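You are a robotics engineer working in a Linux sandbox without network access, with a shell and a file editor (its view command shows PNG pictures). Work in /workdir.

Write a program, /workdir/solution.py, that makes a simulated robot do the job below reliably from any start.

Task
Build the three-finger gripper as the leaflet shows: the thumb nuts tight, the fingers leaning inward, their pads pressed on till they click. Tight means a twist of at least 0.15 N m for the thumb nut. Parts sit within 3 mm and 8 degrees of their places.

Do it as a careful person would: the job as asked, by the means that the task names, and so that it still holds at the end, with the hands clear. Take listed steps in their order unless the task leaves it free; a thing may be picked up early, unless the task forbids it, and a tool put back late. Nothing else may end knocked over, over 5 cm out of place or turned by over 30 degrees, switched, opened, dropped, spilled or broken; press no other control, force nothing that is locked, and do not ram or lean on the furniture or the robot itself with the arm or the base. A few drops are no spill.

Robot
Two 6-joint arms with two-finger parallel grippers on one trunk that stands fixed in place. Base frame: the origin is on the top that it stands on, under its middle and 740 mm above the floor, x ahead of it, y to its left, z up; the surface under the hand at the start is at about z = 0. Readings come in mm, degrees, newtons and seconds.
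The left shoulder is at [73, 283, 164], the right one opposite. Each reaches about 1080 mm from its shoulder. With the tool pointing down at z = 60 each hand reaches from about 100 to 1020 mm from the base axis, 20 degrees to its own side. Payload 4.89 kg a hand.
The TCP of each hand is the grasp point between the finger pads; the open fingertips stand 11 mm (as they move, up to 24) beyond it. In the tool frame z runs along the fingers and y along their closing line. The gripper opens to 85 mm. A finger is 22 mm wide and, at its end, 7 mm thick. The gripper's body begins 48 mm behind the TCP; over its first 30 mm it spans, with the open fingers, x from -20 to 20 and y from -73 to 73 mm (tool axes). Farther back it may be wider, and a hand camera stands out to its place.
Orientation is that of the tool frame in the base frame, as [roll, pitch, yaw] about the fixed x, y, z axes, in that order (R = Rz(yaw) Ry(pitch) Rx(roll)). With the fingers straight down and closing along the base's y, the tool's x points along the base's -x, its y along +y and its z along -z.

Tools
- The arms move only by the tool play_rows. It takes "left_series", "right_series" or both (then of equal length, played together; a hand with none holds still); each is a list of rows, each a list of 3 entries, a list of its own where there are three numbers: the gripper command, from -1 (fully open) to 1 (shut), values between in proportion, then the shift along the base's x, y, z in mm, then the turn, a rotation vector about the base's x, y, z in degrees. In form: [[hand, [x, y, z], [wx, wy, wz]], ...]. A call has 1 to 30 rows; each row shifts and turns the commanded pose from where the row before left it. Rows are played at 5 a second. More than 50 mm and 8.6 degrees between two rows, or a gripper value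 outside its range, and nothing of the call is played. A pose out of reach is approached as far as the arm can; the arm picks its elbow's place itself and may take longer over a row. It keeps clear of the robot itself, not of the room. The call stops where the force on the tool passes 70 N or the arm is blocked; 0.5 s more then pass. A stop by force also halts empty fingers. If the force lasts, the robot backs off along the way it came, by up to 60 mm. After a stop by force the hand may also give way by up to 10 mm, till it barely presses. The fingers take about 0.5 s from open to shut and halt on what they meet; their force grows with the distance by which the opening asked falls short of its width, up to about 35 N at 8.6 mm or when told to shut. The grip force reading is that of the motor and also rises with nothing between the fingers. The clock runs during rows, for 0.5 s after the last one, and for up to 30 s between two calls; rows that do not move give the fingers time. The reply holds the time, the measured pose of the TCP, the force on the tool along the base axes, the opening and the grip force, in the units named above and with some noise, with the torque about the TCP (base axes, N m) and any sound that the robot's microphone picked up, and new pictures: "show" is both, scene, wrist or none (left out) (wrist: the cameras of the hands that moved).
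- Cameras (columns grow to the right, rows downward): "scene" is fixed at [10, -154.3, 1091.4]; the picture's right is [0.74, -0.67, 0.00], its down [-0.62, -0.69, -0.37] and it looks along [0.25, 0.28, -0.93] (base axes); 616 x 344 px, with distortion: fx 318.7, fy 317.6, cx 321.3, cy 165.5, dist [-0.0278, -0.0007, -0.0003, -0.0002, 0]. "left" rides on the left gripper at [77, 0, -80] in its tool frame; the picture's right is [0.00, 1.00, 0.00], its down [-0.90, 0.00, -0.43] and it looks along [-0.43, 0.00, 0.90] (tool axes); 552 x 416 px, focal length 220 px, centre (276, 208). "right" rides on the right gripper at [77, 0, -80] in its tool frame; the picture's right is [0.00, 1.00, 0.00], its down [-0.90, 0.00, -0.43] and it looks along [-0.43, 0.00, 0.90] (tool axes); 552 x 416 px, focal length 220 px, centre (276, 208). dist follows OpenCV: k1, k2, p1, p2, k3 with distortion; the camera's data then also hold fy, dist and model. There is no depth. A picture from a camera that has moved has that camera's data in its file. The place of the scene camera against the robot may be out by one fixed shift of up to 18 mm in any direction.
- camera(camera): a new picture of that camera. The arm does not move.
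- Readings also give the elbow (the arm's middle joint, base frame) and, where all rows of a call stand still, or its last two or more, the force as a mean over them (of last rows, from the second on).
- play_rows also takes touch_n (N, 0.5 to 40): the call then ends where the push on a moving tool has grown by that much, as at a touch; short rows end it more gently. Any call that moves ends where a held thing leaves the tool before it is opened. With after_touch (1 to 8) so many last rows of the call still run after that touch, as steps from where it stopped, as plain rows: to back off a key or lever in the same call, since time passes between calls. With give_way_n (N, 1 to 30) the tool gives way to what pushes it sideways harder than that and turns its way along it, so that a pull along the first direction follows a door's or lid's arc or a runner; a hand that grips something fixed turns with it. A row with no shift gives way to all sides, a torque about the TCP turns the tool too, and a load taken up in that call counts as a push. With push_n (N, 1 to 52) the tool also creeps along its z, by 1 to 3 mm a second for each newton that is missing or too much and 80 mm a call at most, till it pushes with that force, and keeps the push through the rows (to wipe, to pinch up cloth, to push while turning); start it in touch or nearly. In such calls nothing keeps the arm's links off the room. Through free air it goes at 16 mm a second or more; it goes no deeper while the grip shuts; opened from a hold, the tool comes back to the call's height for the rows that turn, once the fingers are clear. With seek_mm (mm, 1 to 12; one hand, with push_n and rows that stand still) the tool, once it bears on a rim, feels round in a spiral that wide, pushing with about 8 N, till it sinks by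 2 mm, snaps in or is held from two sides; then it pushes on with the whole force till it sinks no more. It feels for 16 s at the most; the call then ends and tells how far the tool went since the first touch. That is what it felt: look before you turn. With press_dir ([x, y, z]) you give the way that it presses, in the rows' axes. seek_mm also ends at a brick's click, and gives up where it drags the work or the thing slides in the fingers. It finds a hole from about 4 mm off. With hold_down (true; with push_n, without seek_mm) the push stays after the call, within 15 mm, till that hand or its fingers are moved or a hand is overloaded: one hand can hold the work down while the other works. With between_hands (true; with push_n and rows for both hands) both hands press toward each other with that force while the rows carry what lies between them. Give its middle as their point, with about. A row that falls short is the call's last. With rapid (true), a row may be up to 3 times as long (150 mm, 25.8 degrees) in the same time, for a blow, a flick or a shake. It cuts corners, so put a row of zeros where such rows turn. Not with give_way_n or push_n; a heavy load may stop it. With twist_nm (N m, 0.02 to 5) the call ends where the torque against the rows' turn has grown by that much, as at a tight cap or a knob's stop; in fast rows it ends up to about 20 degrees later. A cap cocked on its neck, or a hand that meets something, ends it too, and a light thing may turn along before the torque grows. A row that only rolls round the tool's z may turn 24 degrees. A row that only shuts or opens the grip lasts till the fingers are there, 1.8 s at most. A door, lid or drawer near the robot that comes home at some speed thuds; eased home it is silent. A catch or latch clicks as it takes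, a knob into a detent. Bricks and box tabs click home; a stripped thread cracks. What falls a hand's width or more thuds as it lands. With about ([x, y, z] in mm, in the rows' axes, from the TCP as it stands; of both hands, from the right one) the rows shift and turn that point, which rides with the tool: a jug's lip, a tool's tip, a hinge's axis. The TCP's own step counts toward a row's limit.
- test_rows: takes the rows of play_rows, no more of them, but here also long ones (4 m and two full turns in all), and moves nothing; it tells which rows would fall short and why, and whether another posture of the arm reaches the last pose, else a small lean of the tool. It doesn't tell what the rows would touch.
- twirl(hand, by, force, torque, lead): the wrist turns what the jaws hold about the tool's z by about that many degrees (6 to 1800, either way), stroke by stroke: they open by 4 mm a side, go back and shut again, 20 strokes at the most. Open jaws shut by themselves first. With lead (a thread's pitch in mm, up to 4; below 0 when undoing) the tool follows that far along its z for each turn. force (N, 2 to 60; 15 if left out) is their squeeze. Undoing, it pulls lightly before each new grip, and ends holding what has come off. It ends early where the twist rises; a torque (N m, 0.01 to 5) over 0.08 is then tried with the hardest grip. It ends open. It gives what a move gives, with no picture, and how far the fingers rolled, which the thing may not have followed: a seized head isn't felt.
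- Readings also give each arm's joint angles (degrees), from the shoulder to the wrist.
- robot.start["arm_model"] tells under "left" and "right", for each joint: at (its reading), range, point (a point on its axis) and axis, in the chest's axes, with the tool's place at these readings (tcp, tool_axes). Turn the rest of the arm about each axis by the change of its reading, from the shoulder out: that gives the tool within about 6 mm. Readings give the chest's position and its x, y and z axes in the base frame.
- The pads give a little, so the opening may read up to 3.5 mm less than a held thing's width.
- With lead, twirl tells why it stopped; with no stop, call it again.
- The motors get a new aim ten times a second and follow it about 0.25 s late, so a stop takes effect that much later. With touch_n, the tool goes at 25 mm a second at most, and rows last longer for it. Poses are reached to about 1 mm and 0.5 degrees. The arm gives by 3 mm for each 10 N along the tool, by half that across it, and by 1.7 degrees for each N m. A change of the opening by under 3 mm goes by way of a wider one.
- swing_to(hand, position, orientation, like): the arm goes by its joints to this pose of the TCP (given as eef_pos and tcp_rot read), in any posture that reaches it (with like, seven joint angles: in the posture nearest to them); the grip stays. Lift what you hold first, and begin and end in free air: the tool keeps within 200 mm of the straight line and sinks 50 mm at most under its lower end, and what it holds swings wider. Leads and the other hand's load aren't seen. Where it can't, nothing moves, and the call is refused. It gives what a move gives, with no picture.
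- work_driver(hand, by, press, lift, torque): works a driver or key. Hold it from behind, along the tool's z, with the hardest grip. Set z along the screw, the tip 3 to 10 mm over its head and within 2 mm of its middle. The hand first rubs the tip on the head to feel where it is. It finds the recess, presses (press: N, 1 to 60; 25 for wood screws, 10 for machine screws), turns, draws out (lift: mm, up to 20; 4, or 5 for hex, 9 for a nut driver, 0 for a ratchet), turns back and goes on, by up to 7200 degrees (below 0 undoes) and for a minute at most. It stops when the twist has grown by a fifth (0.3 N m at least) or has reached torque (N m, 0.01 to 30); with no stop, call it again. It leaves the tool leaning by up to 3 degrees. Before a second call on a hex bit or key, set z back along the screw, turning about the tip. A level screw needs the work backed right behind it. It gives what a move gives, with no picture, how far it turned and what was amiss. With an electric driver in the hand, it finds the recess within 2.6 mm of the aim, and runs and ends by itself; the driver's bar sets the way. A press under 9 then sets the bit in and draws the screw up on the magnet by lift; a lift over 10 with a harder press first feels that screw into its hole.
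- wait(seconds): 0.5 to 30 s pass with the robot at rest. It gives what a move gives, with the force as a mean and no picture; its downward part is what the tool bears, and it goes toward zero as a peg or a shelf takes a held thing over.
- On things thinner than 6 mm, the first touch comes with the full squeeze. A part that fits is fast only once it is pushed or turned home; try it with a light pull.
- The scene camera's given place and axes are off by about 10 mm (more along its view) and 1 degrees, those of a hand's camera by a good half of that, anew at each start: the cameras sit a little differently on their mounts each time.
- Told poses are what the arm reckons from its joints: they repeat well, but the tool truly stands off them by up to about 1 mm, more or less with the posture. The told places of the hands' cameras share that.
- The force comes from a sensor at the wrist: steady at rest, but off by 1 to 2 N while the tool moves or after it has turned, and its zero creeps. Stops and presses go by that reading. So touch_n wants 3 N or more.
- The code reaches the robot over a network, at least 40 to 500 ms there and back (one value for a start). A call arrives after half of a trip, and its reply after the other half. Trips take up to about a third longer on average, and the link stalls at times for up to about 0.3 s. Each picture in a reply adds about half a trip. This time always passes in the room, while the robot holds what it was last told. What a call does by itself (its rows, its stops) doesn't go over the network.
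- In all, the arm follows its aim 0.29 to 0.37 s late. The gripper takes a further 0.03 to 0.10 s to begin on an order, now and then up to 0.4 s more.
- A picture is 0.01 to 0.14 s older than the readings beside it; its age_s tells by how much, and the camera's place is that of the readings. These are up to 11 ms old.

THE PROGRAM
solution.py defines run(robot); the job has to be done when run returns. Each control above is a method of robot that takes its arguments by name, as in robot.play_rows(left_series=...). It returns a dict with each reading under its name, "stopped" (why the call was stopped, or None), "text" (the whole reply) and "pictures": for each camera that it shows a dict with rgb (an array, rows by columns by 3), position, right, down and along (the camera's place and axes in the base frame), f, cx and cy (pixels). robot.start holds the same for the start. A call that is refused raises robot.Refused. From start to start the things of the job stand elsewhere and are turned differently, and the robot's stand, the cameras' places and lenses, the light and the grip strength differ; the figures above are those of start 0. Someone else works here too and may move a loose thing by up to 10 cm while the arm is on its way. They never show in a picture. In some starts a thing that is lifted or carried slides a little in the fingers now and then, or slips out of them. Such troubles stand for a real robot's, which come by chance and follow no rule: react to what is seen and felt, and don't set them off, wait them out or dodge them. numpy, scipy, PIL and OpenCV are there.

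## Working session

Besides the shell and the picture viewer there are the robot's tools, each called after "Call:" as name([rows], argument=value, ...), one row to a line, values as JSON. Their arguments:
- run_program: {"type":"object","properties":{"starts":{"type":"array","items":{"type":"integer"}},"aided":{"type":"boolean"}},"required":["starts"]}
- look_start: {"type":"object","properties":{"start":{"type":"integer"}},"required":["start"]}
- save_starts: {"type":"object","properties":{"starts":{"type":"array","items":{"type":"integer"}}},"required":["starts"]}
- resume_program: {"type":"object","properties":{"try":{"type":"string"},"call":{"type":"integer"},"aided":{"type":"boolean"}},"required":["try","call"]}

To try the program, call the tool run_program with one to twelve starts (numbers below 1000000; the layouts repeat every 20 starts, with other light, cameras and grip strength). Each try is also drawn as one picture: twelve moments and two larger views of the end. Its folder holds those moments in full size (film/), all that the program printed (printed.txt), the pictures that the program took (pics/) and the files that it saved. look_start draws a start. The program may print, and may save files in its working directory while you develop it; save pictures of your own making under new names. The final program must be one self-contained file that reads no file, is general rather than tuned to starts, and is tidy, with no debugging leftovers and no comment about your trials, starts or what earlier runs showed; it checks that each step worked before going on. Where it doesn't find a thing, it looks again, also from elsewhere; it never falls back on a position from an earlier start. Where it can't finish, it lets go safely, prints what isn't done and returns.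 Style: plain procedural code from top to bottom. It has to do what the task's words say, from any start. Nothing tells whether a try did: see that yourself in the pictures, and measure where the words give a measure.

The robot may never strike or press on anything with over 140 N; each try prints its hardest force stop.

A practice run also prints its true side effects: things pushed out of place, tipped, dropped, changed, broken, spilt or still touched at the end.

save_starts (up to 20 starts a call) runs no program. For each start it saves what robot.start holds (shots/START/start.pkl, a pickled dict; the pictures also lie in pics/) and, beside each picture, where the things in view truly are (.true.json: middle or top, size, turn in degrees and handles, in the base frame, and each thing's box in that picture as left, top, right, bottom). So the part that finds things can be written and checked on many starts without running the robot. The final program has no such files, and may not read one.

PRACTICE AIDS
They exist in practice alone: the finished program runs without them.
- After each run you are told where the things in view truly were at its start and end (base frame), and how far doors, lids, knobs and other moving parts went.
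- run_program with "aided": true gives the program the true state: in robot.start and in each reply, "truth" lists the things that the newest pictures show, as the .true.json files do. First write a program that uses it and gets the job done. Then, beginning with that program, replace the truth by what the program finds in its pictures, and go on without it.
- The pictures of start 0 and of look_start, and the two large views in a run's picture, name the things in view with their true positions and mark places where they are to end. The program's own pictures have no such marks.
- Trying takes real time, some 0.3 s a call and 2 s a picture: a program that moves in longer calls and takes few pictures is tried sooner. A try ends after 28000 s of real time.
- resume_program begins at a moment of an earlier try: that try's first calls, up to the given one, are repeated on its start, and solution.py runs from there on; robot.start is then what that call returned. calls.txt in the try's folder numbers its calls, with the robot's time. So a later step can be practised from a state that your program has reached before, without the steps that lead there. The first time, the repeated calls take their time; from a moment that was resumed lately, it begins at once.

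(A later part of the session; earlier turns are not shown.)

```bash
cd /workdir; cat src/30_colour.py src/40_move.py
```

```text
# ---------------------------------------------------------------- finding parts on the table

TABLE, GREY, BLACK, BRASS, ORANGE, BLUE, HIDDEN = range(7)
# Per kind: its colour, and the one that shade, gloss or blur may turn that into.
PAINT = {'housing': (GREY, BLACK), 'piston': (GREY, BLACK), 'finger': (GREY, HIDDEN),
         'cone': (BLACK, GREY), 'jaw': (BLACK, GREY), 'liner': (BRASS, BLACK),
         'nut': (BRASS, BLACK), 'pad': (ORANGE, BRASS), 'plate': (BLUE, BLACK)}
ON_TABLE = (4, 4, 0, 0, 0, 8)


def against_table(view):
    """Per pixel: brightness, redness and blueness (logarithmic) less those of the table nearby."""
    logs = np.log(cv2.GaussianBlur(view['rgb'].astype(np.float32), (0, 0), 0.7) + 12)
    tint = np.dstack([logs[..., 1], logs[..., 0] - logs[..., 1], logs[..., 2] - logs[..., 1]])
    coarse = cv2.resize(tint, None, fx=0.25, fy=0.25, interpolation=cv2.INTER_AREA)
    free = cv2.resize(view['free'], coarse.shape[1::-1], interpolation=cv2.INTER_NEAREST) > 0
    light, red, blue = coarse.transpose(2, 0, 1)
    green = free & (red < -0.08) & (red + blue < -0.18) & (abs(red - blue) < 0.35) & (light > 3.9)
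    table = np.median(coarse[green if green.any() else free], axis=0) + 0 * coarse
    for spread, margin in ((25, 0.11), (14, 0.07), (8, 0.05)):
        off = coarse - table
        plain = (free & (np.hypot(off[..., 1], off[..., 2]) < margin) & (abs(off[..., 0]) < 5 * margin))
        plain = plain.astype(np.float32)
        table += (cv2.GaussianBlur(off * plain[..., None], (0, 0), spread)
                  / (cv2.GaussianBlur(plain, (0, 0), spread)[..., None] + 0.02))
    return tint - cv2.resize(table, tint.shape[1::-1])


def sort_colours(view):
    light, red, blue = against_table(view).transpose(2, 0, 1)
    colours = np.full(light.shape, TABLE, np.uint8)
    colours[0.83 * red + 0.55 * blue > 0.11] = GREY
    colours[light + 0.6 * np.clip(red - blue, -0.05, 0.1) < -0.56] = BLACK
    colours[(blue < -0.1) & (red - blue > 0.22)] = BRASS
    colours[red > 0.48] = ORANGE
    colours[(blue > 0.15) & (blue - red > 0.33)] = BLUE
    colours[view['free'] == 0] = HIDDEN
    return colours


def overlap(view, kind, pose, search=0):
    """Lays the shape's shadow picture over the colours, shifted by up to search mm.

    Gives the pose that matches best, and how many pixels speak for and against it.
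    """
    points, normals = skin(kind)
    points, normals = apply(pose, points), normals @ pose[:3, :3].T
    eye = camera(view)
    depth = (points - eye[:3, 3]) @ eye[:3, 2]
    rays = unit(points - eye[:3, 3])
    mirrored = rays[:, 2] - 2 * (rays * normals).sum(1) * normals[:, 2]
    paint, shade = PAINT[kind]
    shows_paint = (mirrored > 0.2) | (paint != GREY)    # bare metal may mirror the table
    per_mm = view['f'] / max(depth.min(), 30)
    cell = max(1.0, 1.4 * grain(kind) * per_mm)
    rim, wander = max(3, round(7 * per_mm / cell)), round(search * per_mm / cell)
    cells = np.round(project(view, points) / cell).astype(int)
    corner = cells.min(0) - rim
    columns, rows = (cells - corner).T
    zones = np.zeros((rows.max() + rim + 1, columns.max() + rim + 1), np.uint8)
    order = np.argsort(-depth)
    zones[rows[order], columns[order]] = 1 + shows_paint[order]
    gap = cv2.distanceTransform((zones == 0).astype(np.uint8), cv2.DIST_L2, 3)
    grid = np.indices(np.add(zones.shape, 2 * wander)).transpose(1, 2, 0)[..., ::-1]
    colours = cv2.remap(view['colours'], ((grid + corner - wander) * cell).astype(np.float32), None,
                        cv2.INTER_NEAREST, borderValue=HIDDEN)

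    def count(weights, zone):
        return cv2.matchTemplate(weights.astype(np.float32), zone.astype(np.float32), cv2.TM_CCORR)

    wrong = ((colours != paint) & (colours != HIDDEN)) * np.where(colours == shade, 0.3, 1)
    pro = count(colours == paint, zones > 0)
    contra = count(wrong, zones == 2) + count(colours == paint, (gap > 1.5) & (gap <= rim))
    contra += count((colours != paint) & (colours != HIDDEN) & (colours != TABLE), 0.3 * (zones == 1))
    best = np.unravel_index((pro / (pro + contra + 5)).argmax(), pro.shape)
    centre = points[shows_paint].mean(0) if shows_paint.any() else points.mean(0)
    there = on_plane(view, project(view, centre) + cell * (np.array(best[::-1]) - wander), centre[2])
    return shift(*(there - centre)) @ pose, float(pro[best]), float(contra[best])


def view_worth(view, point):
    """How well a view shows a place; 0 where it does not."""
    ring = point + 14 * np.array([[1, 0, 0], [-1, 0, 0], [0, 1, 0], [0, -1, 0], [0, 0, 1.5]])
    ray = camera(view)[:3, 3] - point
    if not sample(view['free'], project(view, ring)[None], cv2.INTER_NEAREST).all():
        return 0.0
    return 100 * ray[2] ** 2 / np.linalg.norm(ray) ** 3


def best_views(views, point):
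    rated = sorted(((view_worth(view, point), i) for i, view in enumerate(views)), reverse=True)
    return [views[i] for worth, i in rated[:3] if worth > 0.35 * rated[0][0]]


def judge(kind, pose, views, reaches=(4, 2.5, 1.5)):
    """Refines a supposed part in the views; gives it with a score up to 1."""
    motion, share = fit([(kind, pose)], views, ON_TABLE, reaches)
    pro, contra = np.sum([overlap(view, kind, motion @ pose)[1:] for view in views], axis=0)
    return dict(kind=kind, pose=motion @ pose, score=math.sqrt(share) * pro / (pro + contra + 5))


def blobs(view):
    """Patches of a part's colour and size that lie on the table."""
    found = []
    for paint in (GREY, BLACK, BRASS, ORANGE, BLUE):
        mask = (view['colours'] == paint).astype(np.uint8)
        mask = cv2.morphologyEx(mask, cv2.MORPH_OPEN, np.ones((2, 2) if paint == BRASS else (3, 3)))
        number, labels, boxes, centres = cv2.connectedComponentsWithStats(mask)
        for i in range(1, number):
            x, y, width, height, pixels = boxes[i]
            point = on_plane(view, centres[i], 15)
            area = pixels * (apply(inverse(camera(view)), point)[2] / view['f']) ** 2
            window = np.s_[max(0, y - 5):y + height + 5, max(0, x - 5):x + width + 5]
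            gap = cv2.distanceTransform((labels[window] != i).astype(np.uint8), cv2.DIST_L2, 3)
            around = view['colours'][window][(gap > 2) & (gap <= 5)]
            worth = view_worth(view, point)
            if pixels >= 16 and 90 < area < 30000 and worth > 0.09 and np.mean(around == TABLE) > 0.35:
                found.append(dict(view=view, paint=paint, pixel=centres[i], point=point, area=area,
                                  worth=worth))
    return found


def identify(blob, views, kinds, ways):
    """The part that explains a blob best; ways picks from its resting poses."""
    view, views, guesses = blob['view'], best_views(views, blob['point']), []
    for kind in kinds:
        least, most = {'housing': (4500, 30000), 'plate': (1500, 9000)}.get(kind, (0, 3500))
        if PAINT[kind][0] != blob['paint'] and (kind, blob['paint']) != ('jaw', GREY):
            continue
        for rest in rests(kind)[ways] if least < blob['area'] < most else ():
            x, y, _ = on_plane(view, blob['pixel'], 0.7 * apply(rest, creases(kind)[:, :3])[:, 2].max())
            period = 1 if kind in ROUND and abs(rest[2, 2]) > 0.99 else PERIOD.get(kind, 360)
            tries = [overlap(view, kind, shift(x, y) @ turn(z=yaw) @ rest, 12)
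                     for yaw in range(0, period, 15 if period == 360 else 10)]
            tries = sorted(((pro / (pro + contra + 5), pose) for pose, pro, contra in tries),
                           key=lambda entry: -entry[0])
            keep = 12 if kind == 'housing' else 5 if lean(rest) < 1 else 2
            guesses += [(match, kind, pose) for match, pose in tries[:keep]]
    bar = max([0.3] + [match - 0.22 for match, _, _ in guesses])
    things = [judge(kind, pose, views) for match, kind, pose in guesses if match > bar]
    return sorted(things, key=belief)[-1:]


def belief(thing):
    """Parts that stand upright get the benefit of the doubt."""
    return thing['score'] - 0.08 * (lean(thing['pose']) > 5)


def covers(thing, blob):
    pixels = project(blob['view'], apply(thing['pose'], creases(thing['kind'])[:, :3]))
    hull = cv2.convexHull(pixels.astype(np.float32))
    return cv2.pointPolygonTest(hull, tuple(map(float, blob['pixel'])), True) > -2


def centre_of(thing):
    return apply(thing['pose'], middle(thing['kind']))


def detect(views, kinds=tuple(SHAPES), near=None, radius=0, known=()):
    """The parts that the views show besides the known ones, if asked only those near a place."""
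    things = []
    for blob in sorted((blob for view in views for blob in blobs(view)),
                       key=lambda blob: -blob['worth'] - (blob['area'] > 4500)):
        if near is not None and np.linalg.norm((blob['point'] - near)[:2]) > radius:
            continue
        if any(covers(thing, blob) for thing in [*known, *things] if thing['score'] > 0.55):
            continue
        guesses = identify(blob, views, kinds, slice(1))
        if not guesses or guesses[0]['score'] < 0.72:
            guesses += identify(blob, views, kinds, slice(1, None))
        things += [thing for thing in guesses if belief(thing) > 0.36]
    kept = []
    for thing in sorted(things, key=lambda thing: -belief(thing) - (thing['kind'] == 'housing')):
        if all(np.linalg.norm((centre_of(thing) - centre_of(other))[:2])
               > {'housing': 62, 'plate': 36}.get(other['kind'], 17) for other in [*known, *kept]):
            kept.append(thing)
    return kept


# ---------------------------------------------------------------- what stands where

LOOSE = []      # the parts that lie about
BUILT = []      # (kind, pose in the housing's frame) of all that is put together
HOUSING = {}    # per hand: where its camera sees the housing
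CELL = 5
CELLS = np.stack(np.meshgrid(np.r_[-150:950:CELL], np.r_[-800:800:CELL], 0.0, indexing='ij'), -1)[:, :, 0]
SEEN = np.zeros(CELLS.shape[:2], bool)
BARE = np.zeros(CELLS.shape[:2], bool)


def assembly(hand):
    return [(kind, HOUSING[hand] @ seat) for kind, seat in BUILT]


def map_table(views):
    """Notes where the table is bare but for the kit."""
    SEEN[:] = BARE[:] = False
    for view in views:
        colours = cv2.remap(view['colours'], project(view, CELLS).astype(np.float32), None,
                            cv2.INTER_NEAREST, borderValue=HIDDEN)
        SEEN[colours != HIDDEN] = BARE[colours == TABLE] = True
    for kind, pose in assembly('left')[:1] + [(thing['kind'], thing['pose']) for thing in LOOSE]:
        radius = np.linalg.norm(creases(kind)[:, :2], axis=1).max() + 6
        BARE[np.linalg.norm(CELLS[..., :2] - pose[:2, 3], axis=2) < radius] = True


def obstacles(hand, but=None):
    """Points on all that a hand may meet. Strange things count as tall if they are wide."""
    taken = SEEN & ~BARE
    wide = ndimage.binary_dilation(ndimage.distance_transform_edt(taken) * CELL > 45, np.ones((3, 3)), 11, taken)
    walls = CELLS[wide & ~ndimage.binary_erosion(wide)]
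    clutter = CELLS[ndimage.binary_opening(taken & ~wide, np.ones((2, 2)))]
    parts = assembly(hand) + [(thing['kind'], thing['pose']) for thing in LOOSE if thing is not but]
    return np.vstack([walls + [0, 0, z] for z in range(0, 281, 20)]
                     + [clutter + [0, 0, z] for z in (10, 25, 40)]
                     + [apply(pose, skin(kind)[0][::11]) for kind, pose in parts])


def hand_boxes(opening):
    """Opposite corners of the boxes that hold one half of the hand, in the tool's frame."""
    gap, tip = opening / 2, tip_reach(opening)
    return np.array([[[-11, gap, tip - 7], [11, gap + 7.5, tip]],
                     [[-11, gap, tip - 36], [11, gap + 14, tip - 7]],
                     [[-20, gap, tip - 50], [20, gap + 33, tip - 36]],
                     [[-20, gap, -48], [20, 73, tip - 50]],
                     [[-20, -1, -78], [20, 73, -48]],
                     [[-40, -1, -290], [40, 42, -78]],
                     [[30, -1, -115], [100, 35, -68]]])


def clearance(pose, opening, cloud, load=0):
    """The gap between the hand and the cloud; a load takes up that radius round the fingertips."""
    local = apply(inverse(pose), cloud[(abs(cloud[:, :2] - pose[:2, 3]) < 320).all(1)])
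    local = local[(abs(local[:, :2]) < 150).all(1)]
    local[:, 1] = abs(local[:, 1])
    gaps = [np.linalg.norm(local - [0, 0, tip_reach(opening)], axis=1) - load] if load else []
    for low, high in hand_boxes(opening):
        out = np.maximum(low - local, local - high)
        gaps.append(np.linalg.norm(np.maximum(out, 0), axis=1) + np.minimum(out.max(1), 0))
    return np.concatenate(gaps).min(initial=50)


def lowest(pose, opening):
    """The height of the hand's lowest corner."""
    low, high = hand_boxes(opening).transpose(1, 0, 2) * [pose[2, 0], -abs(pose[2, 1]), pose[2, 2]]
    return pose[2, 3] + np.minimum(low, high).sum(1).min()


# ---------------------------------------------------------------- moving the hands

SIDE = {'left': 1, 'right': -1}
DOWN = np.diag([-1.0, 1, -1, 1])    # fingers down, camera towards the robot
WRIST, WRIST_OFFSET = 242, 133      # the wrist's distance from the TCP and from the arm's plane
HIGH = 370                          # at this height a hand clears all that stands on the table
NOW = {}        # the robot and its latest readings
AIM = {}        # per hand: the commanded pose
HEARD = []      # the sounds since it was last cleared
GAP = {}        # per hand: the commanded opening


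class Trouble(Exception):
    """A step did not go as it should."""


def call(control, **arguments):
    try:
        reply = getattr(NOW['robot'], control)(**arguments)
    except NOW['robot'].Refused as refusal:
        raise Trouble(f'{control} was refused: {refusal}') from refusal
    NOW.update(reply)
    HEARD.append(str(reply.get('heard', '')))


def tool(hand):
    pose = shift(*NOW[hand + '_eef_pos'])
    pose[:3, :3] = Rotation.from_euler('xyz', NOW[hand + '_tcp_rot'], degrees=True).as_matrix()
    return pose


def arm_base(hand):
    return NOW['chest position'] + np.dot(NOW['arm_model'][hand]['point'][0], NOW['chest axes'])


def rows_along(hand, path, stride=45, swing=8.4):
    rows = []
    for here, there in zip([AIM[hand], *path], path):
        move, spin = there[:3, 3] - here[:3, 3], turn_of(there @ inverse(here))
        count = max(1, math.ceil(np.linalg.norm(move) / stride), math.ceil(np.linalg.norm(spin) / swing))
        rows += [[1 - GAP[hand] / 42.5, (move / count).round(4).tolist(), (spin / count).round(4).tolist()]] * count
    return rows


def play(hand, path, stride=45, swing=8.4, **options):
    """Moves a hand through the poses; tells whether it got to the last."""
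    rows = rows_along(hand, [*path, path[-1]], stride, swing)
    for first in range(0, len(rows), 30):
        call('play_rows', **{hand + '_series': rows[first:first + 30]}, **options)
        if NOW['stopped']:
            break
    off = inverse(path[-1]) @ tool(hand)
    miss = max(np.linalg.norm(off[:3, 3]), 2 * np.linalg.norm(turn_of(off)))
    AIM[hand] = tool(hand) if NOW['stopped'] or miss > 1 else path[-1]
    return not NOW['stopped'] and miss < 4


def move(hand, path, **options):
    if not play(hand, path, **options):
        raise Trouble(f'the {hand} hand did not get to its aim ({NOW["stopped"] or "out of reach"})')


def settle(hand, pose):
    """Comes at a pose again and again until the hand stands right on it."""
    move(hand, [pose])
    for _ in range(5):
        off = tool(hand)[:3, 3] - pose[:3, 3]
        if math.hypot(*off[:2]) < 0.33:
            return
        AIM[hand] = shift(*0.5 * off) @ AIM[hand]
        move(hand, [shift(2.5, 0) @ pose, shift(0, 2.5) @ pose, pose])


def set_gap(hand, opening):
    GAP[hand] = opening
    play(hand, [AIM[hand]])
    return NOW[hand + '_grip_width']


def in_reach(hand, path):
    try:
        reply = NOW['robot'].test_rows(**{hand + '_series': rows_along(hand, path, 1000, 180)})
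    except NOW['robot'].Refused:
        return False
    return 'every row is in reach' in reply['text']


def arm_heading(hand, radius, bearing):
    return bearing + SIDE[hand] * math.degrees(math.asin(min(1, WRIST_OFFSET / radius)))


def posture(hand, pose):
    """The wrist's distance and bearing from the arm's base, its roll, and the tool's lean about two axes."""
    tilt = unit(np.cross([0, 0, -1], pose[:3, 2])) * lean(pose @ DOWN)
    x, y, _ = apply(pose, [0, 0, -WRIST]) - arm_base(hand)
    radius, bearing = math.hypot(x, y), math.degrees(math.atan2(y, x))
    ahead = arm_heading(hand, radius, bearing)
    roll = wrap(heading(turn(*-tilt) @ pose @ DOWN) - ahead)
    return np.array([radius, bearing, roll, *apply(turn(z=-ahead), tilt)[:2]])


def pose_at(hand, stance, height):
    radius, bearing, roll, sideways, inward = stance
    pose = turn(z=arm_heading(hand, radius, bearing)) @ turn(sideways, inward) @ turn(z=roll) @ DOWN
    x, y, _ = arm_base(hand) + apply(turn(z=bearing), [radius, 0, 0]) + WRIST * pose[:3, 2]
    return shift(x, y, height) @ pose


def handy(hand, pose):
    """Whether a pose is away from the joints' ends and keeps the forearm well off the table."""
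    radius, _, roll, _, inward = posture(hand, pose)
    return 215 < radius < 890 and abs(roll) < 160 and inward > lean(pose @ DOWN) - 85


def route(hand, start, end, cloud=None, load=0):
    """Up, round the arm's base as low as the cloud allows, and down."""
    a, b = posture(hand, start), posture(hand, end)
    for height in np.r_[max(start[2, 3], end[2, 3], 95 + load):HIGH:25, HIGH]:
        if cloud is None or all(clearance(pose_at(hand, stance, height), 50, cloud, load) > 15
                                for stance in np.linspace(a, b, 24)):
            break
    corners = 2 + int(max(abs(a - b)[1:] / [16, 45, 25, 25]))
    return [pose_at(hand, stance, height) for stance in np.linspace(a, b, corners)] + [end]


def park(hand):
    place = shift(400, 500 * SIDE[hand], HIGH) @ DOWN
    if not np.allclose(AIM[hand], place, atol=5):
        move(hand, route(hand, AIM[hand], place))


def make_room(hand):
    park('left' if hand == 'right' else 'right')


def travel(hand, end, load=0):
    make_room(hand)
    move(hand, route(hand, AIM[hand], end, obstacles(hand), load))


def look(hand):
    call('play_rows', **{hand + '_series': rows_along(hand, [AIM[hand]])}, show='wrist')
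    return make_view(hand, NOW['pictures'][hand], tool(hand), NOW[hand + '_grip_width'])
```

```bash
cd /workdir; cat src/50_survey.py src/60_handle.py
```

```text
# ---------------------------------------------------------------- looking for the kit

OUTLOOKS = ((330, 540, 90), (420, 440, 0), (420, 130, 0), (300, 280, -30), (220, 130, 60))


def survey(height=320, swing=0):
    """Pictures of the whole table from both hands."""
    views = []
    for hand, side in SIDE.items():
        make_room(hand)
        GAP[hand] = 85
        for x, y, yaw in OUTLOOKS:
            path = route(hand, AIM[hand], shift(x, side * y, height) @ turn(z=side * yaw + swing) @ DOWN)
            if in_reach(hand, path):
                move(hand, path)
                views.append(look(hand))
    return views


def look_around(hand, point, height, count=3):
    """Pictures of a place from sides as different as the arm can reach."""
    make_room(hand)
    cloud, poses = obstacles(hand), []
    for rise, ahead in ((0, 30), (40, -40), (110, -80), (200, -80)):
        poses = [shift(*point[:2], height + rise) @ turn(z=yaw) @ shift(ahead) @ DOWN for yaw in range(0, 360, 30)]
        poses = [pose for pose in poses if handy(hand, pose) and abs(posture(hand, pose)[2]) < 135
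                 and clearance(pose, 85, cloud) > 15 and in_reach(hand, route(hand, AIM[hand], pose))]
        if len(poses) > count:
            break
    poses.sort(key=lambda pose: posture(hand, pose)[2])
    views = []
    for i in np.unique(np.linspace(0, len(poses) - 1, count).round().astype(int)) if poses else ():
        travel(hand, poses[i])
        views.append(look(hand))
    return views


def calibrate(hand):
    """Finds the housing's pose and the camera's true seat together, from pictures taken all round."""
    views = look_around(hand, HOUSING[hand][:3, 3], 115)
    sightings = [thing for view in views for thing in detect([view], ['housing'], HOUSING[hand][:3, 3], 130)]
    if not sightings:
        return False
    moved = apart(sightings[-1]['pose'], HOUSING[hand]) > 30
    pose = sightings[-1]['pose'] if moved else max(sightings, key=belief)['pose']
    motion, share = fit([('housing', pose)], views, (5, 5, 0, 0, 0, 5), (16, 12, 12, 8, 8, 6, 4, 3, 2, 1.5),
                        mount_slack=(5, 5, 5, 0.5, 0.5, 0.5))
    if moved or share < 0.6:
        HOUSING[hand], MOUNT[hand] = pose, np.eye(4)
        return False
    HOUSING[hand] = motion @ pose
    return True


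def find_kit():
    """Finds the housing, sets both cameras right on it, and then finds the loose parts."""
    BUILT.append(('housing', np.eye(4)))
    for swing in (0, 50, -50):
        views = survey(swing=swing)
        sightings = [thing for view in views for thing in detect([view], ['housing'])]
        if not sightings:
            continue
        pose = max(sightings, key=belief)['pose']
        for hand in reversed(SIDE):
            HOUSING.update({'left': pose, hand: pose})
            map_table(views)
            if not (calibrate(hand) or calibrate(hand)):
                break
            pose = HOUSING[hand]
        else:
            list_parts(views)
            return
    raise Trouble('the housing was not found')


def fixed_things(hand):
    return [dict(kind=kind, pose=pose, score=1.0) for kind, pose in assembly(hand)]


def list_parts(views):
    LOOSE[:] = detect(views, [kind for kind in SHAPES if kind != 'housing'], known=fixed_things('left'))
    map_table(views)


# ---------------------------------------------------------------- choosing a grip

ANY, FLAT = range(0, 360, 30), (0, 180)
# Per kind: where it can be gripped, as (x, z, width, yaws of the hand). The first serves to fit it.
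HOLDS = {'liner': [(0, 25, 43.6, ANY), (0, 12, 43.6, ANY)],
         'piston': [(0, 42, 9.8, ANY), (0, 21, 16, ANY)],
         'cone': [(0, 17.5, 20, ANY)],
         'jaw': [(9.6, 21, 9.8, FLAT), (9.6, 20, 12, (90, 270))],
         'plate': [(0, 12, 28.8, ANY)],
         'nut': [(0, 14, 20.4, ANY), (0, 8, 20.4, ANY)],
         'finger': [(0, 10, 18, FLAT), (14, 49, 6, ANY)],
         'pad': [(0, 11, 16.8, ANY), (0, 7.5, 16.8, ANY)]}
PLAY = 16       # by how much the fingers open wider than what they are to grip
STANDOFF = 70   # from how far a grasp is looked at
LOAD = {'plate': 58, 'piston': 45, 'finger': 45}    # the room that the larger parts take in the hand
SHORT = {'liner': 21.5, 'nut': 6}   # these are brought only so near their seats; then they slide or are screwed


def grip_pose(hold, yaw, tilt=0):
    """The tool in the part's frame. A tilted hand's corner reaches no deeper than an upright hand."""
    x, z, width, _ = hold
    rise = 11 * abs(math.sin(math.radians(tilt))) + 5 * math.cos(math.radians(tilt)) - 5
    return shift(x, 0, z + rise) @ turn(z=yaw) @ turn(y=-tilt) @ DOWN @ shift(z=5 - tip_reach(width))


def backed(pose, by=STANDOFF):
    return pose @ shift(z=-by)


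def visit(hand, start, pose):
    return route(hand, start, backed(pose)) + [pose, backed(pose)]


def ranked(hand, choices, cloud):
    """Of (tool pose, opening, cost, detail), those that are free: first the cheap, roomy and easy ones."""
    rated = []
    for pose, opening, cost, detail in choices:
        if handy(hand, pose) and lowest(pose, opening) > 0.5:
            room = min(clearance(pose, opening, cloud), clearance(backed(pose), 85, cloud))
            if room > 0:
                rated.append((cost - min(room, 20) + abs(posture(hand, pose)[2]) / 40, len(rated), pose, detail))
    return [entry[2:] for entry in sorted(rated)]


def hands_for(thing):
    return sorted(SIDE, key=lambda hand: -SIDE[hand] * thing['pose'][1, 3])


def plan_fitting(thing, seat):
    """A hand and a grip from straight above that take the part to its seat."""
    kind, hold = thing['kind'], HOLDS[thing['kind']][0]
    grips, width = [grip_pose(hold, yaw) for yaw in hold[3]], hold[2]
    seats = [seat @ turn(z=yaw) for yaw in range(0, 360, PERIOD.get(kind, 30))]
    for hand in hands_for(thing) if lean(thing['pose']) < 5 else ():
        cloud = obstacles(hand, thing)
        for pick, grip in ranked(hand, [(thing['pose'] @ grip, width + PLAY, 0, grip) for grip in grips], cloud):
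            make_room(hand)
            way = visit(hand, AIM[hand], pick)
            places = [(backed(HOUSING[hand] @ turned @ grip, SHORT.get(kind, 0)), width + 4, 0, turned)
                      for turned in seats]
            for place, turned in ranked(hand, places, cloud) if in_reach(hand, way) else ():
                if in_reach(hand, way + visit(hand, way[-1], place)):
                    return dict(hand=hand, kind=kind, grip=grip, width=width, seat=turned, rest=rests(kind)[0])
    return None


def free_spots(cloud):
    """Bare places on the table that both hands reach with ease, the roomiest first."""
    clear = BARE.copy()
    cells = np.round((cloud[:, :2] - CELLS[0, 0, :2]) / CELL).astype(int)
    clear[tuple(np.clip(cells, 0, np.subtract(clear.shape, 1)).T)] = False
    room = np.minimum(ndimage.distance_transform_edt(clear) * CELL, 80)
    room -= np.linalg.norm((CELLS - [330, 0, 0]) / [20, 40, 1], axis=2)
    for hand in SIDE:
        room[abs(np.linalg.norm((CELLS - arm_base(hand))[..., :2], axis=2) - 570) > 250] = -99
    for _ in range(3):
        spot = CELLS[np.unravel_index(room.argmax(), room.shape)]
        room[np.linalg.norm(CELLS - spot, axis=2) < 80] = -99
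        yield spot


def find_spot(job, cloud, way=()):
    """A free place where the hand can set its part down after going that way."""
    hand, start = job['hand'], way[-1] if way else AIM[job['hand']]
    spots = [shift(*spot) @ turn(z=yaw) @ job['rest'] for spot in free_spots(cloud) for yaw in ANY]
    places = [(spot @ job['grip'], job['width'] + PLAY, i // len(ANY) * 3, spot) for i, spot in enumerate(spots)]
    for place, spot in ranked(hand, places, cloud)[:10]:
        if in_reach(hand, [*way, *visit(hand, start, place)]):
            return spot
    return None


def shifting_grips(kind, pose, rest):
    """The grips that suit a part both as it lies and as it is to lie, as choices for ranked."""
    for rank, hold in enumerate(HOLDS[kind][::-1] if kind in ROUND else HOLDS[kind]):
        for grip in [grip_pose(hold, yaw, tilt) for yaw in hold[3] for tilt in range(-180, 180, 15)]:
            for lying in (pose, rest):
                grip = shift(*lying[2, :3] * np.clip(1 - lowest(lying @ grip, hold[2]), 0, 6)) @ grip
            slant = max(lean(lying @ grip @ DOWN) for lying in (pose, rest))
            if slant < 65 and max(abs((lying @ grip)[2, 1]) for lying in (pose, rest)) < 0.15:
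                yield pose @ grip, hold[2] + PLAY, slant / 3 + 8 * rank, (grip, hold[2])


def plan_shifting(thing):
    """A hand and any grip that take the part to a better place, standing it up as far as they can."""
    kind, pose = thing['kind'], thing['pose']
    for rest in sorted(rests(kind), key=lean):
        for hand in hands_for(thing) if lean(rest) < max(1, lean(pose) - 25) else ():
            cloud = obstacles(hand, thing)
            for pick, (grip, width) in ranked(hand, shifting_grips(kind, pose, rest), cloud):
                make_room(hand)
                job, way = dict(hand=hand, kind=kind, grip=grip, width=width, rest=rest), visit(hand, AIM[hand], pick)
                if in_reach(hand, way) and find_spot(job, cloud, way) is not None:
                    return job
    return None


# ---------------------------------------------------------------- picking up and setting down

def confirm(thing, views, least):
    """Refines a loose part's pose in close views, and makes sure that it is still there."""
    seen = judge(thing['kind'], thing['pose'], views[-1:], (8, 6, 4, 2.5, 1.5))
    log('    confirm', thing['kind'], len(views), vec(inverse(thing['pose']) @ seen['pose']), round(seen['score'], 2))
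    if seen['score'] < least:
        raise Trouble(f'the {thing["kind"]} is not where it was')
    thing['pose'] = judge(thing['kind'], seen['pose'], views)['pose']


def holds(job):
    return GAP[job['hand']] == 0 and abs(NOW[job['hand'] + '_grip_width'] - job['width']) < 2.5


def pick_up(thing, job):
    hand, grip = job['hand'], job['grip']
    GAP[hand] = 85
    travel(hand, backed(thing['pose'] @ grip))
    LOOSE[:] = [other for other in LOOSE if other is not thing]
    views = [look(hand)]
    confirm(thing, views, 0.5)
    GAP[hand] = job['width'] + PLAY
    move(hand, [backed(thing['pose'] @ grip, 50)])
    move(hand, [thing['pose'] @ grip], touch_n=6)
    confirm(thing, views + [look(hand)], 0.35)
    if apart(tool(hand), thing['pose'] @ grip) > 1:
        move(hand, [thing['pose'] @ grip])
    set_gap(hand, 0)
    if not holds(job):
        raise Trouble(f'the fingers did not close on the {job["kind"]}')
    off = inverse(thing['pose'] @ grip) @ tool(hand)
    job['grip'] = grip @ shift(off[0, 3], 0, off[2, 3]) @ turn(z=heading(off) * (job['kind'] == 'plate'))
    move(hand, [shift(z=8) @ AIM[hand], backed(AIM[hand])], stride=25)


def held_pose(job, view):
    """Where the view shows the part in the fingers, and whether that is where they took it."""
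    if not holds(job):
        raise Trouble(f'the {job["kind"]} slipped out of the fingers')
    kind, pose = job['kind'], view['tool'] @ inverse(job['grip'])
    frame = view['tool'] @ shift(z=tip_reach(job['width']) - 5)
    fit([(kind, pose)], [view], (3, 0.5, 3, 0, 5, 2), (8, 5, 3, 2, 1.5), frame=frame)  # log(
    motion, share = fit([(kind, pose)], [view], (3, 0.5, 0, 0, 0, 2 * (kind == 'plate')), (8, 5, 3, 2, 1.5), frame=frame)
    pixels = project(view, apply(motion @ pose, creases(kind)[:, :3]))
    cv2.fillConvexPoly(view['free'], cv2.convexHull(np.round(pixels).astype(np.int32)), 0)
    return motion @ pose, share > 0.4 and apart(motion @ frame, frame) < 2


def set_down(job):
    """Puts the part that the hand holds on a free place on the table."""
    hand, kind, spot = job['hand'], job['kind'], find_spot(job, obstacles(job['hand']))
    if spot is None:
        raise Trouble(f'there is no room to set the {kind} down')
    place = spot @ job['grip']
    travel(hand, backed(place), LOAD.get(kind, 32))
    move(hand, [shift(z=20) @ place])
    play(hand, [shift(z=-10) @ place], stride=2, touch_n=3)
    set_gap(hand, job['width'] + PLAY)
    move(hand, [backed(shift(z=2) @ AIM[hand])], stride=25)
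    LOOSE.append(dict(kind=kind, pose=spot, score=1.0))


def let_go(hand):
    """Opens the fingers a little and takes them out from among the parts."""
    set_gap(hand, min(85, NOW[hand + '_grip_width'] + 7))
    if AIM[hand][2, 3] < 150:
        play(hand, [backed(AIM[hand])], stride=20)
    GAP[hand] = 85
```

```bash
cd /workdir; cat src/70_build.py; cat dev/debug.py dev/mk.py dev/lg.sh dev/vw.py dev/ed.py
```

```text
# ---------------------------------------------------------------- putting it together

STEPS = ([('liner', shift(z=12)), ('piston', shift(z=12)), ('cone', shift(z=40))]
         + [('jaw', turn(z=a) @ shift(34.4, 0, 40)) for a in SLOTS] + [('plate', shift(z=52))]
         + [('nut', turn(z=a) @ shift(44, 0, 57)) for a in STUDS]
         + [('finger', turn(z=a) @ shift(44, 0, 58.5) @ turn(z=180)) for a in SLOTS]
         + [('pad', turn(z=a) @ shift(30, 0, 101.5)) for a in SLOTS])
# How far over its seat a part first meets the others.
ENTRY = {'liner': 40, 'piston': 40, 'cone': 25, 'jaw': 12, 'plate': 20, 'nut': 12, 'finger': 14, 'pad': 9}
BEARER = {'cone': 'piston', 'finger': 'jaw', 'pad': 'finger'}     # these have some play in their own seats
PROBES = [np.eye(4)] * 2 + [turn(z=137 * i) @ shift(0.6 + 0.1 * i) @ turn(z=(i % 3 - 1) * 0.8 - 137 * i)
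                            for i in range(12)]
TIGHT = 0.2     # N m


def follow_housing(hand, views):
    """The housing stands free and creeps as it is worked on."""
    for reaches in ((6, 4, 2.5, 1.5), (20, 16, 12, 8, 6, 4, 2.5, 1.5)):
        motion, share = fit(assembly(hand), views, ON_TABLE, reaches)
        if share > 0.5:
            for side in SIDE:
                HOUSING[side] = motion @ HOUSING[side]
            return
    raise Trouble('the housing is not where it was')


def take_aim(job, views):
    """The tool's pose that brings the held part onto its seat, from a new view and the earlier ones."""
    hand, kind = job['hand'], job['kind']
    views.append(look(hand))
    held, firm = held_pose(job, views[-1])
    if not firm:
        raise Trouble(f'the {kind} slid in the fingers')
    follow_housing(hand, views[-1:])
    seat = HOUSING[hand] @ job['seat']
    if kind in BEARER:
        parts = sorted(assembly(hand), key=lambda part: (part[0] != BEARER[kind], apart(part[1], seat)))
        motion, _ = fit(parts[:1], views, (1, 1, 0, *[kind == 'pad'] * 2, 1), others=parts[1:])
        seat = shift(*np.clip((motion @ seat - seat)[:2, 3], -2, 2)) @ seat
    return seat @ inverse(held) @ views[-1]['tool']


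def clicked():
    return any(word in sound for sound in HEARD for word in ('snap', 'click'))


def lower(job, place):
    """Lowers the held part by touch, feeling for the way in if need be; tells whether it went in."""
    hand, kind = job['hand'], job['kind']
    goal = backed(place, SHORT.get(kind, 0))
    settle(hand, backed(place, ENTRY[kind] + 3))
    play(hand, [backed(goal, 0 if kind == 'liner' else -4)], stride=2.5, touch_n=4)
    log('    INSERT', kind, vec(inverse(goal) @ tool(hand)))
    if kind == 'pad':
        for force in (12, 25):
            if not clicked() and tool(hand)[2, 3] < goal[2, 3] + 6:
                play(hand, [backed(goal, -12)], stride=2, touch_n=force)
        return clicked()
    if tool(hand)[2, 3] > goal[2, 3] + 2.5:
        play(hand, [AIM[hand]], push_n=10, seek_mm=2.5)
        AIM[hand] = tool(hand)
        log('    SEEK', kind, vec(inverse(goal) @ tool(hand)))
    return tool(hand)[2, 3] < goal[2, 3] + 2.5


def insert(job):
    hand, kind = job['hand'], job['kind']
    travel(hand, backed(HOUSING[hand] @ job['seat'] @ job['grip'], ENTRY[kind] + 40), LOAD.get(kind, 32))
    views = []
    place = take_aim(job, views)
    HEARD.clear()
    for probe in PROBES[:None if kind == 'pad' else 6]:
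        move(hand, [backed(place, ENTRY[kind] + 12)])
        place = take_aim(job, views) @ probe
        if lower(job, place):
            return
        views = []
        move(hand, [backed(AIM[hand], 5)])
    raise Trouble(f'the {kind} would not go in')


def rolled(hand, pose, roll):
    """The way from the hand's aim to an upright pose's place with the wrist at that roll."""
    by = posture(hand, AIM[hand])[2] - roll
    start = shift(*pose[:3, 3]) @ turn(z=heading(AIM[hand] @ DOWN)) @ DOWN
    return [start @ turn(z=by * share) for share in (0.5, 1)]


def tighten(job):
    """Runs the nut down its stud stroke by stroke, until it bears the twist that counts as tight."""
    hand, width = job['hand'], job['width']
    seated, cloud = HOUSING[hand] @ job['seat'] @ grip_pose(HOLDS['nut'][0], 0), obstacles(hand)
    cloud = cloud[np.linalg.norm(cloud[:, :2] - HOUSING[hand][:2, 3], axis=1) > 60]
    ends = []
    for side in (1, -1):
        roll = posture(hand, AIM[hand])[2]
        while side * roll < 115:
            way = rolled(hand, seated, roll + 20 * side)
            if clearance(way[-1], width + 7, cloud) < 5 or not in_reach(hand, way):
                break
            roll += 20 * side
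        ends.append(roll)
    first, last = ends
    turned = posture(hand, AIM[hand])[2] - last
    play(hand, rolled(hand, backed(AIM[hand], -1), last), swing=23, twist_nm=0.35)
    for _ in range(int(4500 / max(first - last, 60))):
        pose = backed(seated, max(0, SHORT['nut'] - turned / 360 - 1))
        set_gap(hand, width + 7)
        move(hand, rolled(hand, pose, first), swing=23)
        down = turned > 360 * SHORT['nut']
        if set_gap(hand, 0 if down else width - 4) < width - 2:
            raise Trouble('the nut came off its stud')
        if down:
            play(hand, rolled(hand, pose, first - 45), swing=4, twist_nm=TIGHT)
            if 'torque' in (NOW['stopped'] or ''):
                play(hand, rolled(hand, pose, max(last, posture(hand, AIM[hand])[2] - 35)), swing=4, twist_nm=0.5)
                return
        play(hand, rolled(hand, backed(pose, -0.5), last), swing=23, twist_nm=0.35)
        turned += first - posture(hand, AIM[hand])[2] + 40 * bool(NOW['stopped'])
    raise Trouble('the nut would not come tight')


def check_seat(job):
    """Lets go of the fitted part and makes sure by eye that it sits in its place."""
    hand, kind = job['hand'], job['kind']
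    let_go(hand)
    view = look(hand)
    follow_housing(hand, [view])
    seat = HOUSING[hand] @ job['seat']
    motion, share = fit([(kind, seat)], [view], ON_TABLE, others=assembly(hand))
    log('    SEATED', kind, round(apart(motion @ seat, seat), 2), round(share, 2))


def search(hand, point):
    views = look_around(hand, point, 190, 2)
    LOOSE[:] = [thing for thing in LOOSE if np.linalg.norm((centre_of(thing) - point)[:2]) > 140]
    LOOSE.extend(detect(views, list(HOLDS), point, 250, LOOSE + fixed_things(hand)))
    log('  SEARCH', [(t['kind'], vec(t['pose']), round(t['score'], 2)) for t in LOOSE])


def choose(kind, seat):
    """A loose part of that kind and a plan for it; looks the table over again if none is known."""
    for height, swing, least in ((0, 0, 0.5), (250, 0, 0.42), (210, 40, 0.36), (210, -40, 0.36)):
        if height:
            list_parts(survey(height, swing))
        for thing in sorted(LOOSE, key=belief, reverse=True):
            if thing['kind'] == kind and thing['score'] > least:
                job = plan_fitting(thing, seat) or plan_shifting(thing)
                if job:
                    log('  JOB', kind, job['hand'], 'seat' in job, vec(thing['pose']), posture(job['hand'], thing['pose'] @ job['grip']))
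                    return thing, job
    return None, None


def install(kind, seat):
    """Fetches a part of that kind and fits it, beginning anew after each mishap."""
    job = None
    for _ in range(12):
        try:
            if job and holds(job):
                move(job['hand'], [backed(AIM[job['hand']], 30)])
                set_down(job)
            elif job:
                point = tool(job['hand'])[:3, 3] * [1, 1, 0]
                let_go(job['hand'])
                search(job['hand'], point)
            thing, job = choose(kind, seat)
            if not job:
                break
            pick_up(thing, job)
            if 'seat' not in job:
                continue
            insert(job)
            if kind == 'nut':
                tighten(job)
            check_seat(job)
            BUILT.append((kind, job['seat']))
            return
        except Trouble as trouble:
            print(f'Trying again: {trouble}.')
    raise Trouble(f'no {kind} could be fitted')


def build():
    for kind, seat in STEPS[len(BUILT) - 1:]:
        install(kind, seat)
    for hand in SIDE:
        park(hand)


def run(robot):
    NOW.update(robot.start, robot=robot)
    for hand in SIDE:
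        AIM[hand], GAP[hand], MOUNT[hand] = tool(hand), 85, np.eye(4)
        move(hand, [shift(z=HIGH - AIM[hand][2, 3]) @ AIM[hand]])
    find_kit()
    build()


# ================================================================ development wrapper
import pickle as _pk, time as _tm, traceback as _tb, sys as _sys
np.set_printoptions(precision=2, suppress=True, linewidth=200)
_D = dict(n=0, views=[], log=None, t0=_tm.time())
def vec(M): return np.r_[M[:3,3], turn_of(M)]
def log(*a):
    if _D['log'] is None: _D['log'] = open('log.txt', 'w')
    print(*a, file=_D['log'], flush=True)
def print(*a, _p=print, **k):
    _p(*a, **k)
    if 'file' not in k: log('PRINT', *a)
class _Robot:
    def __init__(s, r): s.r = r; s.start = r.start; s.Refused = r.Refused
    def __getattr__(s, name):
        def f(**kw):
            _D['n'] += 1
            r = getattr(s.r, name)(**kw)
            h = kw.get('hand') or kw.get('camera') or ('left' if 'left_series' in kw else 'right')
            o = {k: v for k, v in kw.items() if 'series' not in k and k != 'hand'}
            if name == 'test_rows':
                if 'every row' not in r['text']: log(f"  #{_D['n']} test {h}", r['text'][:170].replace('\n', ' '))
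            elif 'show' in kw: log(f"  #{_D['n']} pic {len(_D['views'])} {h}")
            else:
                extra = [l for l in r['text'].split('\n') if not l.startswith(('left_', 'right_', 'time', 'chest', 'left joints', 'right joints')) and l.strip()]
                log(f"  #{_D['n']} t={r['time']} {name[:4]} {h} {len(kw.get(h + '_series', []))} {o or ''} p{r[h + '_eef_pos']} r{r[h + '_tcp_rot']} F{r[h + '_force']} T{r[h + '_wrist_torque']} w{r[h + '_grip_width']} f{r[h + '_grip_force']}", *[e.replace('the force on the tool changed by as much as was asked', 'TOUCH').split('; the commanded')[0] for e in extra])
            return r
        return f
_look = look
def look(hand):
    v = _look(hand); v['id'] = len(_D['views'])
    _D['views'].append(dict({k: v[k] for k in ('hand', 'told', 'tool', 'opening', 'f', 'centre', 'id')}, png=cv2.imencode('.png', v['rgb'])[1], mount=MOUNT[hand], n=_D['n'], fits=[]))
    return v
_fit = fit
def fit(group, views, slack, *a, **k):
    m, s = _fit(group, views, slack, *a, **k)
    who = _sys._getframe(1).f_code.co_name
    if who != 'judge':
        fr = k.get('frame'); fr = shift(*group[0][1][:3, 3]) if fr is None else fr
        log('    fit', who, group[0][0], len(group), [v['id'] for v in views], vec(inverse(fr) @ m @ fr), round(s, 2))
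        for v in views: _D['views'][v['id']]['fits'].append([(kk, m @ p) for kk, p in group])
    return m, s
_STATE = ('LOOSE', 'BUILT', 'HOUSING', 'SEEN', 'BARE', 'MOUNT', 'AIM', 'GAP')
def checkpoint(tag):
    log('==== ', tag, 'call', _D['n'], 'wall', round(_tm.time() - _D['t0']))
    st = {k: globals()[k] for k in _STATE}; st['NOW'] = {k: v for k, v in NOW.items() if k not in ('robot', 'pictures', 'truth')}; st['n'] = _D['n']
    _D.setdefault('states', {})[tag] = _pk.loads(_pk.dumps(st))
if 'install' in globals():
    _install = install
    def install(kind, *a):
        checkpoint(f'{len(BUILT)}{kind}')
        if len(BUILT) == 1:
            for h in SIDE: log(h, vec(MOUNT[h]), vec(HOUSING[h]))
            for t in LOOSE: log('   ', t['kind'], vec(t['pose']), round(t['score'], 2))
        return _install(kind, *a)
_run = run
RESUME = None
def restore(robot):
    import base64, zlib
    st = _pk.loads(zlib.decompress(base64.b64decode(RESUME)))
    for k in _STATE:
        if isinstance(st[k], dict): globals()[k].update(st[k])
        else: globals()[k][:] = st[k]
    NOW.update(st['NOW'], robot=robot); _D['n'] = st['n']
def resumed(robot):
    restore(robot); build()
def run(robot):
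    try:
        (resumed if RESUME else _run)(_Robot(robot))
    except Exception:
        log(_tb.format_exc()); print(_tb.format_exc()[-150:])
    finally:
        checkpoint('end')
        _pk.dump(_D['views'], open('views.pkl', 'wb')); _pk.dump(_D['states'], open('states.pkl', 'wb'))
import sys,glob,pickle,zlib,base64
s='\n\n\n'.join(open(f).read().strip('\n') for f in sorted(glob.glob('/workdir/src/*.py')))+'\n'
a=sys.argv[1:]
if a!=['final']:
    s+=open('/workdir/dev/debug.py').read()
    ex=[x for x in a if x.endswith('.py')];a=[x for x in a if x not in ex]
    if a:
        st=pickle.load(open(f'/workdir/runs/{a[0]}/states.pkl','rb'))[a[1]]
        s+=f"RESUME = {base64.b64encode(zlib.compress(pickle.dumps(st)))!r}\n";print('resume at call',st['n'])
    for x in ex: s+=open('/workdir/dev/'+x).read()
open('/workdir/solution.py','w').write(s);compile(s,'s','exec')
#!/bin/bash
# lg.sh run pattern
grep -E "$2" /workdir/runs/$1/log.txt | sed -e 's/ r\[[^]]*\]//; s/  */ /g; s/stopped in row/row/; s/(left hand)//; s/(right hand)//' | cut -c1-${3:-260}
from off import *
def getviews(d):
    V=pickle.load(open(f'/workdir/runs/{d}/views.pkl','rb'))
    return V
def full(v):
    MOUNT[v['hand']]=v['mount']
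    v['rgb']=cv2.imdecode(v['png'],1)
    t=v['told'];pic=dict(right=t[:3,0],down=t[:3,1],along=t[:3,2],position=t[:3,3],rgb=v['rgb'],f=v['f'],cx=v['centre'][0]+.5,cy=v['centre'][1]+.5)
    v.update(make_view(v['hand'],pic,v['tool'],v['opening']));return v
if __name__=='__main__':
    # args: run:id[:fitindex|raw|full] ...
    ims=[];C={}
    size=int(sys.argv[1]);cols=int(sys.argv[2])
    for a in sys.argv[3:]:
        p=a.split(':')
        if p[0]: d=p[0]
        V=C.get(d) or C.setdefault(d,getviews(d));v=full(V[int(p[1])])
        mode=p[2] if len(p)>2 else '-1'
        if mode=='full' or not v['fits']: im=overlay(v,[],size,276,np.array([276,208]))
        elif mode=='tip': im=overlay(v,[],size,90,project(v,apply(v['tool'],[0,0,30])))
        else: im=overlay(v,v['fits'][int(mode)],size)
        cv2.putText(im,a,(3,14),0,0.45,(255,255,0));ims.append(im)
    mont(ims,'/workdir/tmp/a.png',cols)
def sub(f,*pairs):
    import glob
    p=glob.glob(f'/workdir/src/{f}*')[0] if f[0].isdigit() else '/workdir/dev/'+f
    s=open(p).read()
    for a,b in zip(pairs[::2],pairs[1::2]):
        assert s.count(a)==1,(f,s.count(a),a)
        s=s.replace(a,b)
    open(p,'w').write(s)
```

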